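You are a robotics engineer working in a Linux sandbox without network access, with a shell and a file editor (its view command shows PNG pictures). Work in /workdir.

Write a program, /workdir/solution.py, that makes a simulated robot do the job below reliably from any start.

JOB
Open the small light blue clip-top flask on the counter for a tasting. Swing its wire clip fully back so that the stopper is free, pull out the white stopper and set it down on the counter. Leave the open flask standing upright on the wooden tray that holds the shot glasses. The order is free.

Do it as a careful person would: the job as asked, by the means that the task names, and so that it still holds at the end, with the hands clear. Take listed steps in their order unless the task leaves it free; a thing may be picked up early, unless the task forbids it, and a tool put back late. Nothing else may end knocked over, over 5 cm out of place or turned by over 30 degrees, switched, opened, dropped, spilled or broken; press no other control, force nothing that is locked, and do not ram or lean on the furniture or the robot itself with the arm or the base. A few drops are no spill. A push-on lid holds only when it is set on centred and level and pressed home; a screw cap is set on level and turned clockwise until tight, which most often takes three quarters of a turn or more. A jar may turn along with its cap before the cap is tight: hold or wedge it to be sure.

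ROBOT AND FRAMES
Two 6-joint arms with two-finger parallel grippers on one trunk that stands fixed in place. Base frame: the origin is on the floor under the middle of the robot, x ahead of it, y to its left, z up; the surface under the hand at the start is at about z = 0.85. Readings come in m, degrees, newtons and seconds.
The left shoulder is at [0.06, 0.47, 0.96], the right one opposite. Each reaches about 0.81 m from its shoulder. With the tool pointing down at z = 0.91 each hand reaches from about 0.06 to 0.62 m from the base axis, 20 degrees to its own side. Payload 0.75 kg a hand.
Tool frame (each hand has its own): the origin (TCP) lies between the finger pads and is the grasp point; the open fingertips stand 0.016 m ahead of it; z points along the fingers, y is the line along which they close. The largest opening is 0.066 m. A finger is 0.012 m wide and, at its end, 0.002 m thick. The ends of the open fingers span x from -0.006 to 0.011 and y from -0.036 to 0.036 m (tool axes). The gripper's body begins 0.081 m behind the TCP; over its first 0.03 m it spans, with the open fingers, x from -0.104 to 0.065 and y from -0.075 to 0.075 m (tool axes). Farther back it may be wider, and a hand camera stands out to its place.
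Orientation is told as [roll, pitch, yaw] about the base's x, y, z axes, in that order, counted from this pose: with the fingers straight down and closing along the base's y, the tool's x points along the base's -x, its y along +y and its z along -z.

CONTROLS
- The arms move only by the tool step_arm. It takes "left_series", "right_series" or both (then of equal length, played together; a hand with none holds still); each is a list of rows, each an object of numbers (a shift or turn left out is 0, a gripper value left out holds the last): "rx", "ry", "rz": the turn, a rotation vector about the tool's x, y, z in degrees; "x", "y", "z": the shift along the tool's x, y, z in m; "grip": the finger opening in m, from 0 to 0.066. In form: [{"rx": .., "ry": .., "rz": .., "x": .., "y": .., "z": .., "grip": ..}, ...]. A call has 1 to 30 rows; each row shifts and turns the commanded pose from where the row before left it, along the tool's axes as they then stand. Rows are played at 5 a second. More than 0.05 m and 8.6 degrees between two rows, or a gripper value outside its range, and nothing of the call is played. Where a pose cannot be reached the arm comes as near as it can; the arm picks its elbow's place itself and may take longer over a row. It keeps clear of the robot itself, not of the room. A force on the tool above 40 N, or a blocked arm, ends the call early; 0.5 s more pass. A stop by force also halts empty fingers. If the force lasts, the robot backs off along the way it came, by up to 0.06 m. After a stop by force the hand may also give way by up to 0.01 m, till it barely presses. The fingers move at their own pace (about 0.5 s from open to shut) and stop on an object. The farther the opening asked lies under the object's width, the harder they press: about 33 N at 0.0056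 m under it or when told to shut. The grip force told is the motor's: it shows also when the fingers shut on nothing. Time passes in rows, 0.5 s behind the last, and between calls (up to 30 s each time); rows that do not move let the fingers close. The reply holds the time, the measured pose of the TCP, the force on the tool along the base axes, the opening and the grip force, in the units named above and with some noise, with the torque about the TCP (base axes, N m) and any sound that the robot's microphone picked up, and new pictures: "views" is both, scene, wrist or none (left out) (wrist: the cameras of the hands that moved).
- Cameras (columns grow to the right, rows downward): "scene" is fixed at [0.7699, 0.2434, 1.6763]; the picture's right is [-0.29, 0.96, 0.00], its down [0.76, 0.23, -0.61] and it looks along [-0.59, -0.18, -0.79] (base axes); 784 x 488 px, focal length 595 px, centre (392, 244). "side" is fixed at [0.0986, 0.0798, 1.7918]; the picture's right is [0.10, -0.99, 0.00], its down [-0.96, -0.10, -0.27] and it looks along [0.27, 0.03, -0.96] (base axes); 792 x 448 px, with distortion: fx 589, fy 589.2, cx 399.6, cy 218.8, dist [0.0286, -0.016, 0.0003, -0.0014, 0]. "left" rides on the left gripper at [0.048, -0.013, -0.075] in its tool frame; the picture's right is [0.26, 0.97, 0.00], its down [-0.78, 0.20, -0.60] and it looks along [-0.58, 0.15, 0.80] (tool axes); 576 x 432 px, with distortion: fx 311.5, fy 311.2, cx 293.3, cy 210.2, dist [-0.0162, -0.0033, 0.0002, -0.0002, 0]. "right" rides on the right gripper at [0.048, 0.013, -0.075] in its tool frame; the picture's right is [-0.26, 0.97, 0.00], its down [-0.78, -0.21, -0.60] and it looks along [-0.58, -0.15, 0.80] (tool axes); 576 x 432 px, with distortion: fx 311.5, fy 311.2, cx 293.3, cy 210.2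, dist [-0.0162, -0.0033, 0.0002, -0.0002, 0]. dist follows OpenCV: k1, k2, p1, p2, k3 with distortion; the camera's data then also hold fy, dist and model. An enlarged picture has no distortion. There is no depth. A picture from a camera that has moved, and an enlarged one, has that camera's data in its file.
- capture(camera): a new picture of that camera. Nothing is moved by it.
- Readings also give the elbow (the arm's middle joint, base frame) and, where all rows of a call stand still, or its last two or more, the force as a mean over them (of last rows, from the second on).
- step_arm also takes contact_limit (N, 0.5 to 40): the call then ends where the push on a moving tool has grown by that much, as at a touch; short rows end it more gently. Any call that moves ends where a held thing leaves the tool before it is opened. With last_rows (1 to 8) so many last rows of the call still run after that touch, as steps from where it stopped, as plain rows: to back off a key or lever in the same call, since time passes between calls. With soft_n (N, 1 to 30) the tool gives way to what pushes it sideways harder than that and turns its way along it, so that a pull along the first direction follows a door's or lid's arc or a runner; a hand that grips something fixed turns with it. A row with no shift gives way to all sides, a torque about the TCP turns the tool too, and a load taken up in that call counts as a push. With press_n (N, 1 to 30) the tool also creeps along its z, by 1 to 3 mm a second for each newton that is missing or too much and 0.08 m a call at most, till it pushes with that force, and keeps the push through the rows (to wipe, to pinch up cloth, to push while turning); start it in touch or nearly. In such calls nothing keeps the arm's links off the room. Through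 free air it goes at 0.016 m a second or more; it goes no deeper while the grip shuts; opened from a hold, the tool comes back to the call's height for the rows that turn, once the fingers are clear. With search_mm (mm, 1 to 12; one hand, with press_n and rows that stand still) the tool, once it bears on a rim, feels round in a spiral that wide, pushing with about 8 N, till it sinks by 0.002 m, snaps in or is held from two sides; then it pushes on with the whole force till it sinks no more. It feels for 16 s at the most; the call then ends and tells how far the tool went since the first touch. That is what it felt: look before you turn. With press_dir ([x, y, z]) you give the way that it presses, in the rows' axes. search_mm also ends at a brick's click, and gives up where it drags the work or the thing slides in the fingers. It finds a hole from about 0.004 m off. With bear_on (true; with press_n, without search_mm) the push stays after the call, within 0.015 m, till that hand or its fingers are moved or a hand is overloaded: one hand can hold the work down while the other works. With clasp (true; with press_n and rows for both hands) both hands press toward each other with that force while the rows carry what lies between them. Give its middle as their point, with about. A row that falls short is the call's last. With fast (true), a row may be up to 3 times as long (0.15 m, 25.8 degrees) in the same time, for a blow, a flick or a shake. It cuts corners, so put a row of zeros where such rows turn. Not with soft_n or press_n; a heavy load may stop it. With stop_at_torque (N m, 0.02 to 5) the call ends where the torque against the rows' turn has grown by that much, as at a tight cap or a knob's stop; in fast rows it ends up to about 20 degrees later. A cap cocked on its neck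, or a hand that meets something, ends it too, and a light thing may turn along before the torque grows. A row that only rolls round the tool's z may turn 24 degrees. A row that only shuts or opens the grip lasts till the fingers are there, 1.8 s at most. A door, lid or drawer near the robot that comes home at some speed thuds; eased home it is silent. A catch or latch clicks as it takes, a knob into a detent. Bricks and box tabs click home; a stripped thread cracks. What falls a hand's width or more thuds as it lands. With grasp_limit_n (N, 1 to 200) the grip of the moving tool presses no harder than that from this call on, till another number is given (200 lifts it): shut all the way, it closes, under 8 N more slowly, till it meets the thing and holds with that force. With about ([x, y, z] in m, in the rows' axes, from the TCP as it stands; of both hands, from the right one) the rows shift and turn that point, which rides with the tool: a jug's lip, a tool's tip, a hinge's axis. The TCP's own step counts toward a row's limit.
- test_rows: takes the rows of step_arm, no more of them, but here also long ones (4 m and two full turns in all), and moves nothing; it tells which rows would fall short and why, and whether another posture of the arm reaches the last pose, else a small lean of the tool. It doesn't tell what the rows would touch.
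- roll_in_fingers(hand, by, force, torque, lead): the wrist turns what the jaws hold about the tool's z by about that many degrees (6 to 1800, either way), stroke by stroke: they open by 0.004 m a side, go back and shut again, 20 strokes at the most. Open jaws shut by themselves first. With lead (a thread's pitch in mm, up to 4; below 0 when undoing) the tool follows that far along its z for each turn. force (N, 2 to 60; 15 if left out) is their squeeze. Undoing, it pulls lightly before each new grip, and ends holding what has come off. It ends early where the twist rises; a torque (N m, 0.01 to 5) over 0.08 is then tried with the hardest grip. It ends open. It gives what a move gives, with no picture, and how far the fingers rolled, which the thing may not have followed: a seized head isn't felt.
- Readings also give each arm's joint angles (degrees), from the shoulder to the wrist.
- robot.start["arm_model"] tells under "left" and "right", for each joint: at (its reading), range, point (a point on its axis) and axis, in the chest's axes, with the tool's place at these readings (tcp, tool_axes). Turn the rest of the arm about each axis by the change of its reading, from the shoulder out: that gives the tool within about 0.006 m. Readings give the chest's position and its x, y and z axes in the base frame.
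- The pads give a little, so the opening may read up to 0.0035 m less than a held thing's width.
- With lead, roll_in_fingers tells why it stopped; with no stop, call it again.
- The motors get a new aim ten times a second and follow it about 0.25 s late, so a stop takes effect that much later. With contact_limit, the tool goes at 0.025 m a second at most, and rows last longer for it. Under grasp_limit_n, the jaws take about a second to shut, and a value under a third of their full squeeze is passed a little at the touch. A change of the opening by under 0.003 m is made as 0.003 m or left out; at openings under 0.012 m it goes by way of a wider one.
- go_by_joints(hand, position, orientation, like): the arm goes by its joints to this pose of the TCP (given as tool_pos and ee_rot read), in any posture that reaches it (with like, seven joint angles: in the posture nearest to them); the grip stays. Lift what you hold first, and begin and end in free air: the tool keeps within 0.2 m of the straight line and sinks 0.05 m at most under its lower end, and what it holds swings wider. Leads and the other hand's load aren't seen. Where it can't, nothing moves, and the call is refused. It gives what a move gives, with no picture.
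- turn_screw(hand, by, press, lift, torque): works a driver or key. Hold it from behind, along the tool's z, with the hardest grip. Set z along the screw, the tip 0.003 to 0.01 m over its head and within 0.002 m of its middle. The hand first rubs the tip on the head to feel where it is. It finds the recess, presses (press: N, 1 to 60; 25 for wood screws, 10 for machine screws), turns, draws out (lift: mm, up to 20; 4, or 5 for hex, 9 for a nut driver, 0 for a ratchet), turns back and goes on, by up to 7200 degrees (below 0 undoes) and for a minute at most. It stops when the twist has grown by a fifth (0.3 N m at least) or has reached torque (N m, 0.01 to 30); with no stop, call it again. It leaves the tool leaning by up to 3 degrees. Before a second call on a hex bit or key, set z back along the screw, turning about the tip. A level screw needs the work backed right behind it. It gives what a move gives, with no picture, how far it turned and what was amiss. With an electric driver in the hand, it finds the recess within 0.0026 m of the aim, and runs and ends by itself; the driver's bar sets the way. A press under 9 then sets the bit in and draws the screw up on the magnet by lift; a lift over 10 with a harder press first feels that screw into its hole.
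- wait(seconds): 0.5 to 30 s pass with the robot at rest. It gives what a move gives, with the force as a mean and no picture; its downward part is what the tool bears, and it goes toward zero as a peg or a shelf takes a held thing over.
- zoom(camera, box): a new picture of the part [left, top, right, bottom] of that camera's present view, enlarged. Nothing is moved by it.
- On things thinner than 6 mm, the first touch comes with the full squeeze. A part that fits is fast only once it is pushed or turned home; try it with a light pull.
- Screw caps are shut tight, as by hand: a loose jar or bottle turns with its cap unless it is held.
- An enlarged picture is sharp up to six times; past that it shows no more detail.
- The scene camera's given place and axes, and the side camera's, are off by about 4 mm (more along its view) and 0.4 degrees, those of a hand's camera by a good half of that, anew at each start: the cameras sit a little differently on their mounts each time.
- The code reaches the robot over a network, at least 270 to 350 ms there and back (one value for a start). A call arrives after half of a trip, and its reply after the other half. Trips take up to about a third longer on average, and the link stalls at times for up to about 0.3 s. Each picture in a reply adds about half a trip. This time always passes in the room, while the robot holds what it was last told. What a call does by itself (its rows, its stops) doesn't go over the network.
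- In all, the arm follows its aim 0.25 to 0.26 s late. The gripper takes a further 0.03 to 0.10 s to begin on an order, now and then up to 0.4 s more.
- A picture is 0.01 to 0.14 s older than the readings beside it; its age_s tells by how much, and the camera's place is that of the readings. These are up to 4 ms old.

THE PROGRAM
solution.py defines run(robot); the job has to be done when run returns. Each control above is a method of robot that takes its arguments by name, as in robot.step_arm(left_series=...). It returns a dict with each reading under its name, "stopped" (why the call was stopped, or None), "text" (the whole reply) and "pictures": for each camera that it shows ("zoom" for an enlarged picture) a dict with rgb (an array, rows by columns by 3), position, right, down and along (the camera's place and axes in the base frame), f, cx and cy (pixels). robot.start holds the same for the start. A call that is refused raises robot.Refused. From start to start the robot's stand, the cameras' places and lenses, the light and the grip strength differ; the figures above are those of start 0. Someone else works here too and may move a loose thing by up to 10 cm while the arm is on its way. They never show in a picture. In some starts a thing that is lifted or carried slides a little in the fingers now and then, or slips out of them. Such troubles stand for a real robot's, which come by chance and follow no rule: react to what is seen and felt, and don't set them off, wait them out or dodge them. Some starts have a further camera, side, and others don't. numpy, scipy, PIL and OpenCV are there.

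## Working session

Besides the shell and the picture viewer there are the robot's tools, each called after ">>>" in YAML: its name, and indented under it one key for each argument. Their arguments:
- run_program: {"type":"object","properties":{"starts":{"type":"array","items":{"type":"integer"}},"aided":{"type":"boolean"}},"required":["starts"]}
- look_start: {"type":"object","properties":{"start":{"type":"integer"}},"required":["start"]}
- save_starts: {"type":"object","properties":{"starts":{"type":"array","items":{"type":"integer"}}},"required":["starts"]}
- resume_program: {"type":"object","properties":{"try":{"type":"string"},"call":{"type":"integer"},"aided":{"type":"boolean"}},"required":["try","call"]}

Start 0 reads:
t: 0.0
left_tool_pos: [0.2771, 0.0872, 1.1079]
left_ee_rot: [0.6, 0.4, 0.0]
left_contact_force: [-0.7, 0.4, -0.4]
left_torque: [-0.06, 0.01, 0.01]
left_gripper_width: 0.0659
left_grasp_force: 0.0
left_joint angles: [60.4, 19.1, 0.0, 54.8, 0.1, 106.9, 60.4]
left_elbow: [0.1361, 0.336, 1.2239]
right_tool_pos: [0.2655, -0.1172, 1.1072]
right_ee_rot: [-0.7, 0.5, -0.1]
right_contact_force: [1.3, 0.0, -0.3]
right_torque: [0.0, 0.02, -0.01]
right_gripper_width: 0.0659
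right_grasp_force: 0.2
right_joint angles: [59.7, 11.6, 0.0, 65.9, 0.2, 103.4, 59.7]
right_elbow: [0.12, -0.3679, 1.2419]
chest position: [-0.0, 0.0002, 0.9599]
chest axes: [[1.0, -0.0002, 0.0], [0.0002, 1.0, 0.0], [0.0, 0.0, 1.0]]
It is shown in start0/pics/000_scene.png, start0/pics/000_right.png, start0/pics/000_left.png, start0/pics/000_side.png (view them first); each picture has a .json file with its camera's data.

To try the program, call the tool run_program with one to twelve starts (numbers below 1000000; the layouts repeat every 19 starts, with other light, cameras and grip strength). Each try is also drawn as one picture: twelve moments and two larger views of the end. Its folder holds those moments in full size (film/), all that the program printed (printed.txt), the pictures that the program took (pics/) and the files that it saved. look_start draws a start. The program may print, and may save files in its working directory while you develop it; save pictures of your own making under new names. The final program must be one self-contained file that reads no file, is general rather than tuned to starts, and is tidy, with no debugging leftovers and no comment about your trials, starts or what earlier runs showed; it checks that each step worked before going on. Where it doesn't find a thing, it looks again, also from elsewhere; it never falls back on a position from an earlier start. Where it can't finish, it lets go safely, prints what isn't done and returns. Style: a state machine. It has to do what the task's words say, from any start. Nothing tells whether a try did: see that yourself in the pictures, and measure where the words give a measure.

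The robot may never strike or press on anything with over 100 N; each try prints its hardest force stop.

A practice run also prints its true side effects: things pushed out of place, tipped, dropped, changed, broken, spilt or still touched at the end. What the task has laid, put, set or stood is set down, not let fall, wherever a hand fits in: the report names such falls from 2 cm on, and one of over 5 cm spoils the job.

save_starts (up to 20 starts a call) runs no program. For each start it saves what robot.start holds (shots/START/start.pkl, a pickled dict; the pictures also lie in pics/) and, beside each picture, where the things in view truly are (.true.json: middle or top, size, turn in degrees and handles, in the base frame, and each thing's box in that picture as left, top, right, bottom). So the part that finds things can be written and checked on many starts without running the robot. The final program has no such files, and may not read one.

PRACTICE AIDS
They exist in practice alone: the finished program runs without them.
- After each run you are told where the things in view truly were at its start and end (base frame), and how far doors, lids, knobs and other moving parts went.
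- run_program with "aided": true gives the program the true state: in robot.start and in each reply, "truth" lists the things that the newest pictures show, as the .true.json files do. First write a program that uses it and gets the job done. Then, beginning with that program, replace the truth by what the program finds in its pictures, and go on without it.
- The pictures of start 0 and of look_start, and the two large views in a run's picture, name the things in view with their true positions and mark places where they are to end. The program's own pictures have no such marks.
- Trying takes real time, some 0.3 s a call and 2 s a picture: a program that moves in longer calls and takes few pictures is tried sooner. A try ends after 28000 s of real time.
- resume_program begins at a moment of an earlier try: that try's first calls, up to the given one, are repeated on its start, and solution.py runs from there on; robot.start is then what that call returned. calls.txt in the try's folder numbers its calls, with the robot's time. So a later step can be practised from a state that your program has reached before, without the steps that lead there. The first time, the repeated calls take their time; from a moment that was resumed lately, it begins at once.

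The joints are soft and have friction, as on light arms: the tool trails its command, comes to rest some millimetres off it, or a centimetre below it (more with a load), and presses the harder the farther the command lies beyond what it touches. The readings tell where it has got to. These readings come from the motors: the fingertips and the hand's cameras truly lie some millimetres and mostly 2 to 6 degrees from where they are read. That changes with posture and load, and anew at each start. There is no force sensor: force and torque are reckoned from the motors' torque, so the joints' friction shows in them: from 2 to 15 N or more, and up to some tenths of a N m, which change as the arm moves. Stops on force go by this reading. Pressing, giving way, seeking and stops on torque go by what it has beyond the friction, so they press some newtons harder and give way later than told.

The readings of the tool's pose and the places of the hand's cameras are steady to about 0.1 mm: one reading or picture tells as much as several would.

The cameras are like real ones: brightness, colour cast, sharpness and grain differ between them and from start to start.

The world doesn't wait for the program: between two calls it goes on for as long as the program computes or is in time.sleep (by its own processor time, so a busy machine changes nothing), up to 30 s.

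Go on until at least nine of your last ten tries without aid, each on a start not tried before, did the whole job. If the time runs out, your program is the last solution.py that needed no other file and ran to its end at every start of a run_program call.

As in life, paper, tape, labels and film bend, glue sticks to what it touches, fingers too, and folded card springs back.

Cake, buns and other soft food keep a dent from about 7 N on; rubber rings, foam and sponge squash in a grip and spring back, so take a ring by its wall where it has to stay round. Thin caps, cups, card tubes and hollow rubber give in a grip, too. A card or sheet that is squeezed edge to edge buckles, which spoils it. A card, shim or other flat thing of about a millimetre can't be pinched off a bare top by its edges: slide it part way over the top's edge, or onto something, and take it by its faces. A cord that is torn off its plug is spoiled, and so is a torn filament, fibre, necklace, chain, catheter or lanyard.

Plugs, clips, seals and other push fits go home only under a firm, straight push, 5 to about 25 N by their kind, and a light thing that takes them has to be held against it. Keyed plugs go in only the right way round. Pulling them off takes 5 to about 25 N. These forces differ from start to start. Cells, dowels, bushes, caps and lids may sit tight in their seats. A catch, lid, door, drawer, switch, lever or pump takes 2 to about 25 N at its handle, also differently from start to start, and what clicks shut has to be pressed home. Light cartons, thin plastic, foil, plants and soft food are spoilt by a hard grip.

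```bash
cd /workdir; ls -laR . | head -50; for f in start0/pics/*.json; do echo $f; cat $f; echo; done; nproc; free -g; python3 -V; pip list 2>/dev/null | head -80
```

```text
.:
total 16
drwxr-xr-x  4 agent agent 4096 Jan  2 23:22 .
drwxr-xr-x 22 root  root  4096 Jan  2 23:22 ..
drwxr-xr-x  2 agent agent 4096 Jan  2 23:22 pics
drwxr-xr-x  3 agent agent 4096 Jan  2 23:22 start0

./pics:
total 8
drwxr-xr-x 2 agent agent 4096 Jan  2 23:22 .
drwxr-xr-x 4 agent agent 4096 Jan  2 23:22 ..

./start0:
total 12
drwxr-xr-x 3 agent agent 4096 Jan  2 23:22 .
drwxr-xr-x 4 agent agent 4096 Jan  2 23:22 ..
drwxr-xr-x 2 agent agent 4096 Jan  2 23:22 pics

./start0/pics:
total 1556
drwxr-xr-x 2 agent agent   4096 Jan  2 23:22 .
drwxr-xr-x 3 agent agent   4096 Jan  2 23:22 ..
-rw-r--r-- 1 agent agent    276 Jan  1  1970 000_left.json
-rw-r--r-- 1 agent agent 278572 Jan  1  1970 000_left.png
-rw-r--r-- 1 agent agent    278 Jan  1  1970 000_right.json
-rw-r--r-- 1 agent agent 285054 Jan  1  1970 000_right.png
-rw-r--r-- 1 agent agent    197 Jan  1  1970 000_scene.json
-rw-r--r-- 1 agent agent 542967 Jan  1  1970 000_scene.png
-rw-r--r-- 1 agent agent    275 Jan  1  1970 000_side.json
-rw-r--r-- 1 agent agent 454157 Jan  1  1970 000_side.png
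start0/pics/000_left.json
{"position": [0.2306, 0.0735, 1.183], "right": [-0.255, 0.9669, 0.0117], "down": [0.7805, 0.1987, 0.5928], "along": [0.5708, 0.1603, -0.8053], "f": 311.5, "cx": 293.3, "cy": 210.2, "fy": 311.2, "dist": [-0.0162, -0.0033, 0.0002, -0.0002, 0], "model": "radial", "age_s": 0.021}
start0/pics/000_right.json
{"position": [0.2191, -0.1031, 1.182], "right": [0.2571, 0.9663, -0.0143], "down": [0.7812, -0.1991, 0.5918], "along": [0.569, -0.1634, -0.806], "f": 311.5, "cx": 293.3, "cy": 210.2, "fy": 311.2, "dist": [-0.0162, -0.0033, 0.0002, -0.0002, 0], "model": "radial", "age_s": 0.021}
start0/pics/000_scene.json
{"position": [0.7699, 0.2434, 1.6763], "right": [-0.287, 0.9579, 0.0], "down": [0.7573, 0.2269, -0.6124], "along": [-0.5866, -0.1757, -0.7906], "f": 595.0, "cx": 392.0, "cy": 244.0, "age_s": 0.027}
start0/pics/000_side.json
{"position": [0.0986, 0.0798, 1.7918], "right": [0.1048, -0.9945, 0.0], "down": [-0.9577, -0.1009, -0.2694], "along": [0.2679, 0.0282, -0.963], "f": 589.0, "cx": 399.6, "cy": 218.8, "fy": 589.2, "dist": [0.0286, -0.016, 0.0003, -0.0014, 0], "model": "radial", "age_s": 0.043}
2
               total        used        free      shared  buff/cache   available
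Mem:               3           0           3           0           0           3
Swap:              0           0           0
Python 3.13.15
```

View /workdir/start0/pics/000_scene.png

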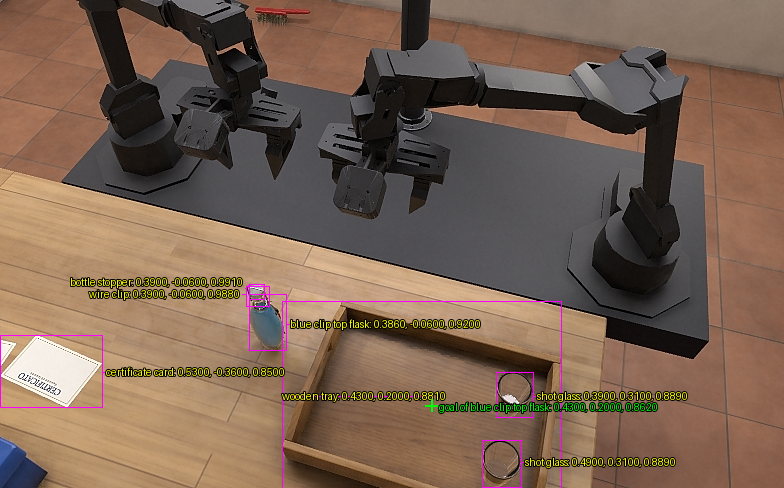

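View /workdir/start0/pics/000_right.png

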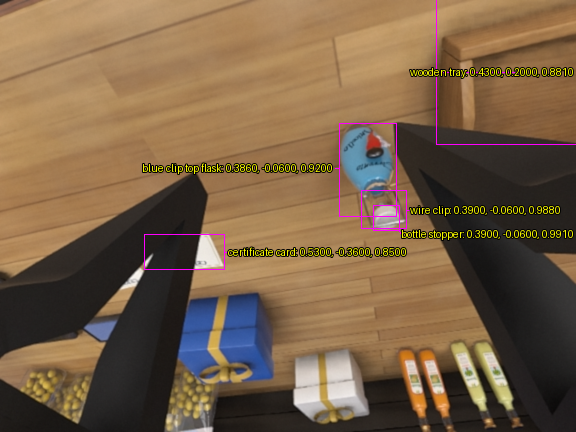

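View /workdir/start0/pics/000_left.png

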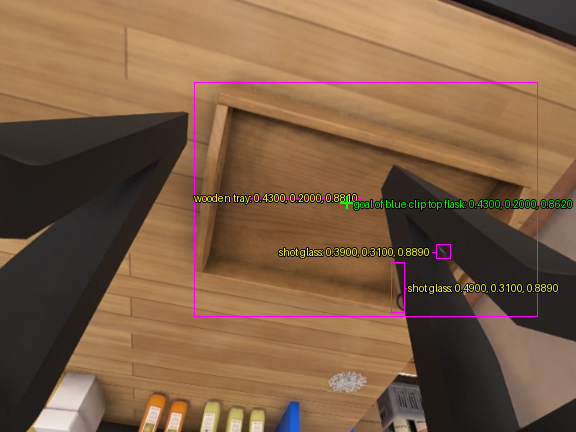

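View /workdir/start0/pics/000_side.png

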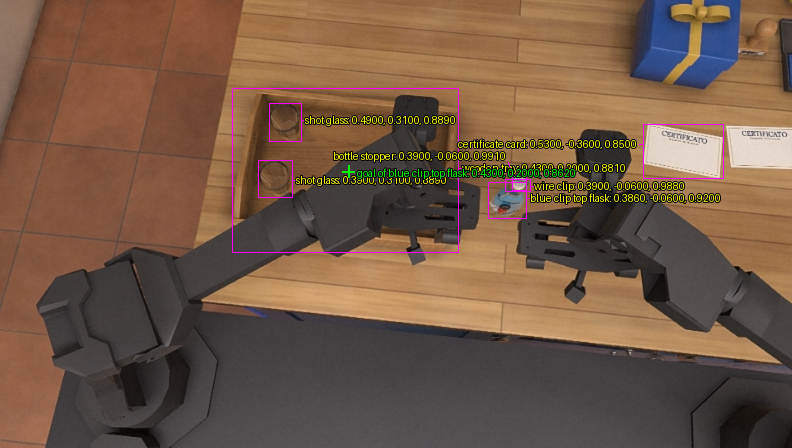

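>>> save_starts:
  starts: [0,1,2,3,4,5,6,7,8,9,10,11,12,13,14,15,16,17,18,19]

```text
shots/0: start.pkl, pics/000_scene.true.json, pics/000_right.true.json, pics/000_left.true.json, pics/000_side.true.json
shots/1: start.pkl, pics/000_scene.true.json, pics/000_right.true.json, pics/000_left.true.json, pics/000_side.true.json
shots/2: start.pkl, pics/000_scene.true.json, pics/000_right.true.json, pics/000_left.true.json, pics/000_side.true.json
shots/3: start.pkl, pics/000_scene.true.json, pics/000_right.true.json, pics/000_left.true.json, pics/000_side.true.json
shots/4: start.pkl, pics/000_scene.true.json, pics/000_right.true.json, pics/000_left.true.json, pics/000_side.true.json
shots/5: start.pkl, pics/000_scene.true.json, pics/000_right.true.json, pics/000_left.true.json, pics/000_side.true.json
shots/6: start.pkl, pics/000_scene.true.json, pics/000_right.true.json, pics/000_left.true.json, pics/000_side.true.json
shots/7: start.pkl, pics/000_scene.true.json, pics/000_right.true.json, pics/000_left.true.json, pics/000_side.true.json
shots/8: start.pkl, pics/000_scene.true.json, pics/000_right.true.json, pics/000_left.true.json, pics/000_side.true.json
shots/9: start.pkl, pics/000_scene.true.json, pics/000_right.true.json, pics/000_left.true.json, pics/000_side.true.json
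shots/10: start.pkl, pics/000_scene.true.json, pics/000_right.true.json, pics/000_left.true.json, pics/000_side.true.json
shots/11: start.pkl, pics/000_scene.true.json, pics/000_right.true.json, pics/000_left.true.json, pics/000_side.true.json
shots/12: start.pkl, pics/000_scene.true.json, pics/000_right.true.json, pics/000_left.true.json, pics/000_side.true.json
shots/13: start.pkl, pics/000_scene.true.json, pics/000_right.true.json, pics/000_left.true.json, pics/000_side.true.json
shots/14: start.pkl, pics/000_scene.true.json, pics/000_right.true.json, pics/000_left.true.json, pics/000_side.true.json
shots/15: start.pkl, pics/000_scene.true.json, pics/000_right.true.json, pics/000_left.true.json, pics/000_side.true.json
shots/16: start.pkl, pics/000_scene.true.json, pics/000_right.true.json, pics/000_left.true.json, pics/000_side.true.json
shots/17: start.pkl, pics/000_scene.true.json, pics/000_right.true.json, pics/000_left.true.json, pics/000_side.true.json
shots/18: start.pkl, pics/000_scene.true.json, pics/000_right.true.json, pics/000_left.true.json, pics/000_side.true.json
shots/19: start.pkl, pics/000_scene.true.json, pics/000_right.true.json, pics/000_left.true.json, pics/000_side.true.json
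```

```bash
cd /workdir; python3 -c "
import numpy, scipy, cv2, PIL; print(numpy.__version__, scipy.__version__, cv2.__version__, PIL.__version__)
import importlib
for m in ['matplotlib','sklearn','skimage','torch','numba','mujoco']:
    try: importlib.import_module(m); print(m,'yes')
    except Exception as e: print(m,'no')
"; which gcc g++ cc
```

```text
2.3.5 1.16.1 4.12.0 12.3.0
matplotlib no
sklearn no
skimage no
torch no
numba no
mujoco yeswhich: no gcc in (/usr/local/sbin:/usr/local/bin:/usr/sbin:/usr/bin:/sbin:/bin)
which: no g++ in (/usr/local/sbin:/usr/local/bin:/usr/sbin:/usr/bin:/sbin:/bin)
which: no cc in (/usr/local/sbin:/usr/local/bin:/usr/sbin:/usr/bin:/sbin:/bin)
```

```bash
cd /workdir; ls shots/0 shots/0/pics; cat shots/0/pics/000_scene.true.json; echo; cat shots/0/pics/000_right.true.json; echo; python3 -c "
import pickle
d=pickle.load(open('shots/0/start.pkl','rb'))
for k,v in d.items():
    if k=='pictures':
        for c,p in v.items(): print(c,{a:(b if a!='rgb' else b.shape) for a,b in p.items()})
    else: print(k,':',v)
"
```

```text
shots/0:
pics
start.pkl

shots/0/pics:
000_left.json
000_left.png
000_left.true.json
000_right.json
000_right.png
000_right.true.json
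000_scene.json
000_scene.png
000_scene.true.json
000_side.json
000_side.png
000_side.true.json
{"time_s": 0.0, "things": [{"name": "wire clip", "centre": [0.39, -0.06, 0.988], "handles": [[0.39, -0.06, 1.002]], "moves": "turns", "axis": [0.0, -1.0, 0.0], "pivot": [0.39, -0.06, 0.964], "now": 0.0, "shut_open": [0.0, 85.0], "box": [246, 286, 269, 306]}, {"name": "blue clip top flask", "centre": [0.386, -0.06, 0.92], "size": [0.05, 0.034, 0.14], "yaw": -90.0, "tilt": 0, "foot_top_z": [0.85, 0.99], "box": [249, 294, 286, 350]}, {"name": "wooden tray", "centre": [0.43, 0.2, 0.881], "size": [0.34, 0.24, 0.062], "yaw": -90.0, "tilt": 0, "foot_top_z": [0.85, 0.912], "handles": [[0.43, 0.364, 0.906], [0.43, 0.035, 0.906]], "box": [282, 301, 561, 488]}, {"name": "bottle stopper", "centre": [0.39, -0.06, 0.991], "size": [0.02, 0.02, 0.015], "yaw": -90.0, "tilt": 0, "foot_top_z": [0.984, 0.999], "box": [249, 284, 264, 299]}, {"name": "shot glass", "centre": [0.39, 0.31, 0.889], "size": [0.05, 0.049, 0.06], "yaw": -90.0, "tilt": 0, "foot_top_z": [0.859, 0.919], "box": [496, 372, 533, 417]}, {"name": "shot glass", "centre": [0.49, 0.31, 0.889], "size": [0.05, 0.049, 0.06], "yaw": -90.0, "tilt": 0, "foot_top_z": [0.859, 0.919], "box": [482, 440, 521, 487]}, {"name": "certificate card", "centre": [0.53, -0.36, 0.85], "corners": [[0.574, -0.301, 0.85], [0.499, -0.293, 0.85], [0.485, -0.419, 0.85], [0.561, -0.427, 0.85]], "top_z": 0.85, "own_corners": [[0.499, -0.293, 0.85], [0.485, -0.419, 0.85], [0.561, -0.427, 0.85], [0.574, -0.301, 0.85]], "lies_open": 1.0, "box": [0, 335, 102, 407]}]}
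{"time_s": 0.0, "things": [{"name": "wire clip", "centre": [0.39, -0.06, 0.988], "handles": [[0.39, -0.06, 1.002]], "moves": "turns", "axis": [0.0, -1.0, 0.0], "pivot": [0.39, -0.06, 0.964], "now": 0.0, "shut_open": [0.0, 85.0], "box": [361, 190, 406, 228]}, {"name": "blue clip top flask", "centre": [0.386, -0.06, 0.92], "size": [0.05, 0.034, 0.14], "yaw": -90.0, "tilt": 0, "foot_top_z": [0.85, 0.99], "box": [339, 123, 396, 216]}, {"name": "wooden tray", "centre": [0.43, 0.2, 0.881], "size": [0.34, 0.24, 0.062], "yaw": -90.0, "tilt": 0, "foot_top_z": [0.85, 0.912], "handles": [[0.43, 0.364, 0.906], [0.43, 0.035, 0.906]], "box": [436, -4, 593, 144]}, {"name": "bottle stopper", "centre": [0.39, -0.06, 0.991], "size": [0.02, 0.02, 0.015], "yaw": -90.0, "tilt": 0, "foot_top_z": [0.984, 0.999], "box": [373, 205, 399, 230]}, {"name": "shot glass", "centre": [0.39, 0.31, 0.889], "size": [0.05, 0.049, 0.06], "yaw": -90.0, "tilt": 0, "foot_top_z": [0.859, 0.919]}, {"name": "shot glass", "centre": [0.49, 0.31, 0.889], "size": [0.05, 0.049, 0.06], "yaw": -90.0, "tilt": 0, "foot_top_z": [0.859, 0.919]}, {"name": "certificate card", "centre": [0.53, -0.36, 0.85], "corners": [[0.574, -0.301, 0.85], [0.499, -0.293, 0.85], [0.485, -0.419, 0.85], [0.561, -0.427, 0.85]], "top_z": 0.85, "own_corners": [[0.499, -0.293, 0.85], [0.485, -0.419, 0.85], [0.561, -0.427, 0.85], [0.574, -0.301, 0.85]], "lies_open": 1.0, "box": [144, 234, 224, 269]}]}
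stopped : None
text : t: 0.0
left_tool_pos: [0.2771, 0.0872, 1.1079]
left_ee_rot: [0.6, 0.4, 0.0]
left_contact_force: [-0.7, 0.4, -0.4]
left_torque: [-0.06, 0.01, 0.01]
left_gripper_width: 0.0659
left_grasp_force: 0.0
left_joint angles: [60.4, 19.1, 0.0, 54.8, 0.1, 106.9, 60.4]
left_elbow: [0.1361, 0.336, 1.2239]
right_tool_pos: [0.2655, -0.1172, 1.1072]
right_ee_rot: [-0.7, 0.5, -0.1]
right_contact_force: [1.3, 0.0, -0.3]
right_torque: [0.0, 0.02, -0.01]
right_gripper_width: 0.0659
right_grasp_force: 0.2
right_joint angles: [59.7, 11.6, 0.0, 65.9, 0.2, 103.4, 59.7]
right_elbow: [0.12, -0.3679, 1.2419]
chest position: [-0.0, 0.0002, 0.9599]
chest axes: [[1.0, -0.0002, 0.0], [0.0002, 1.0, 0.0], [0.0, 0.0, 1.0]]
t : 0.0
left_tool_pos : [0.2771, 0.0872, 1.1079]
left_ee_rot : [0.6, 0.4, 0.0]
left_contact_force : [-0.7, 0.4, -0.4]
left_torque : [-0.06, 0.01, 0.01]
left_gripper_width : 0.0659
left_grasp_force : 0.0
left_joint angles : [60.4, 19.1, 0.0, 54.8, 0.1, 106.9, 60.4]
left_elbow : [0.1361, 0.336, 1.2239]
right_tool_pos : [0.2655, -0.1172, 1.1072]
right_ee_rot : [-0.7, 0.5, -0.1]
right_contact_force : [1.3, 0.0, -0.3]
right_torque : [0.0, 0.02, -0.01]
right_gripper_width : 0.0659
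right_grasp_force : 0.2
right_joint angles : [59.7, 11.6, 0.0, 65.9, 0.2, 103.4, 59.7]
right_elbow : [0.12, -0.3679, 1.2419]
chest position : [-0.0, 0.0002, 0.9599]
chest axes : [[1.0, -0.0002, 0.0], [0.0002, 1.0, 0.0], [0.0, 0.0, 1.0]]
scene {'position': array([0.7699, 0.2434, 1.6763]), 'right': array([-0.287 ,  0.9579,  0.    ]), 'down': array([ 0.7573,  0.2269, -0.6124]), 'along': array([-0.5866, -0.1757, -0.7906]), 'f': 595.0, 'cx': 392.0, 'cy': 244.0, 'age_s': 0.027, 'rgb': (488, 784, 3)}
right {'position': array([ 0.2191, -0.1031,  1.182 ]), 'right': array([ 0.2571,  0.9663, -0.0143]), 'down': array([ 0.7812, -0.1991,  0.5918]), 'along': array([ 0.569 , -0.1634, -0.806 ]), 'f': 311.5, 'cx': 293.3, 'cy': 210.2, 'fy': 311.2, 'dist': array([-0.0162, -0.0033,  0.0002, -0.0002,  0.    ]), 'model': 'radial', 'age_s': 0.021, 'rgb': (432, 576, 3)}
left {'position': array([0.2306, 0.0735, 1.183 ]), 'right': array([-0.255 ,  0.9669,  0.0117]), 'down': array([0.7805, 0.1987, 0.5928]), 'along': array([ 0.5708,  0.1603, -0.8053]), 'f': 311.5, 'cx': 293.3, 'cy': 210.2, 'fy': 311.2, 'dist': array([-0.0162, -0.0033,  0.0002, -0.0002,  0.    ]), 'model': 'radial', 'age_s': 0.021, 'rgb': (432, 576, 3)}
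side {'position': array([0.0986, 0.0798, 1.7918]), 'right': array([ 0.1048, -0.9945,  0.    ]), 'down': array([-0.9577, -0.1009, -0.2694]), 'along': array([ 0.2679,  0.0282, -0.963 ]), 'f': 589.0, 'cx': 399.6, 'cy': 218.8, 'fy': 589.2, 'dist': array([ 0.0286, -0.016 ,  0.0003, -0.0014,  0.    ]), 'model': 'radial', 'age_s': 0.043, 'rgb': (448, 792, 3)}
arm_model : {'left': {'at': [60.41, 19.07, 0.0, 54.79, 0.1, 106.9, 60.35], 'range': [[-175.0, 175.0], [-104.0, 70.0], [0.0, 0.0], [2.0, 178.0], [-175.0, 175.0], [-105.0, 126.0], [-175.0, 175.0]], 'point': [[0.06, 0.47, -0.0481], [0.06, 0.47, 0.0], [0.06, 0.47, 0.0], [0.1362, 0.3358, 0.2641], [0.2311, 0.1688, 0.3197], [0.2785, 0.0853, 0.3475], [0.2777, 0.0864, 0.2428]], 'axis': [[0.0, 0.0, -1.0], [0.8696, 0.4938, 0.0], [0.0, 0.0, 0.0], [0.8696, 0.4938, 0.0], [-0.4744, 0.8353, -0.2781], [0.8698, 0.4934, -0.0016], [0.0079, -0.0106, 0.9999]], 'slides': [False, False, False, False, False, False, False], 'tcp': [0.277, 0.0874, 0.1478], 'tool_axes': [[-1.0, 0.0006, 0.0071], [0.0006, 0.9999, 0.0106], [-0.0071, 0.0106, -0.9999]]}, 'right': {'at': [59.72, 11.57, 0.0, 65.92, 0.16, 103.38, 59.74], 'range': [[-175.0, 175.0], [-104.0, 70.0], [0.0, 0.0], [2.0, 178.0], [-175.0, 175.0], [-105.0, 126.0], [-175.0, 175.0]], 'point': [[0.06, -0.47, -0.048], [0.06, -0.47, 0.0], [0.06, -0.47, 0.0], [0.1198, -0.3677, 0.282], [0.2182, -0.1991, 0.3253], [0.2675, -0.1148, 0.347], [0.2664, -0.116, 0.2422]], 'axis': [[0.0, 0.0, 1.0], [-0.8635, 0.5043, 0.0], [0.0, 0.0, 0.0], [-0.8635, 0.5043, 0.0], [0.4923, 0.843, 0.2166], [-0.8638, 0.5038, 0.0027], [-0.0099, -0.0117, -0.9999]], 'slides': [False, False, False, False, False, False, False], 'tcp': [0.2656, -0.1171, 0.1472], 'tool_axes': [[-1.0, 0.0007, 0.0091], [0.0006, 0.9999, -0.0118], [-0.0091, -0.0117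, -0.9999]]}}
```

```bash
cd /workdir; mkdir -p tmp; python3 -c "
import pickle, numpy as np, cv2
for cam in ['scene','right','left']:
  for part in range(2):
    ims=[]
    for s in range(part*10,part*10+10):
        d=pickle.load(open(f'shots/{s}/start.pkl','rb'))
        im=d['pictures'][cam]['rgb'][:,:,::-1].copy()
        if part==0 and cam=='scene' or cam=='scene': print(s,im.shape, list(d['pictures']))
        im=cv2.resize(im,(560,360) if cam=='scene' else (480,360),interpolation=cv2.INTER_AREA)
        cv2.putText(im,str(s),(10,30),0,1,(0,255,0),2)
        ims.append(im)
    ims+= [np.zeros_like(ims[0])]*2
    cv2.imwrite(f'tmp/all_{cam}{part}.png',np.vstack([np.hstack(ims[i*3:i*3+3]) for i in range(4)]))
"
```

```text
0 (488, 784, 3) ['scene', 'right', 'left', 'side']
1 (488, 784, 3) ['scene', 'right', 'left', 'side']
2 (488, 784, 3) ['scene', 'right', 'left', 'side']
3 (488, 784, 3) ['scene', 'right', 'left', 'side']
4 (488, 784, 3) ['scene', 'right', 'left', 'side']
5 (488, 784, 3) ['scene', 'right', 'left', 'side']
6 (488, 784, 3) ['scene', 'right', 'left', 'side']
7 (488, 784, 3) ['scene', 'right', 'left', 'side']
8 (488, 784, 3) ['scene', 'right', 'left', 'side']
9 (488, 784, 3) ['scene', 'right', 'left', 'side']
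10 (488, 784, 3) ['scene', 'right', 'left', 'side']
11 (488, 784, 3) ['scene', 'right', 'left', 'side']
12 (488, 784, 3) ['scene', 'right', 'left', 'side']
13 (488, 784, 3) ['scene', 'right', 'left', 'side']
14 (488, 784, 3) ['scene', 'right', 'left', 'side']
15 (488, 784, 3) ['scene', 'right', 'left', 'side']
16 (488, 784, 3) ['scene', 'right', 'left', 'side']
17 (488, 784, 3) ['scene', 'right', 'left', 'side']
18 (488, 784, 3) ['scene', 'right', 'left', 'side']
19 (488, 784, 3) ['scene', 'right', 'left', 'side']
```

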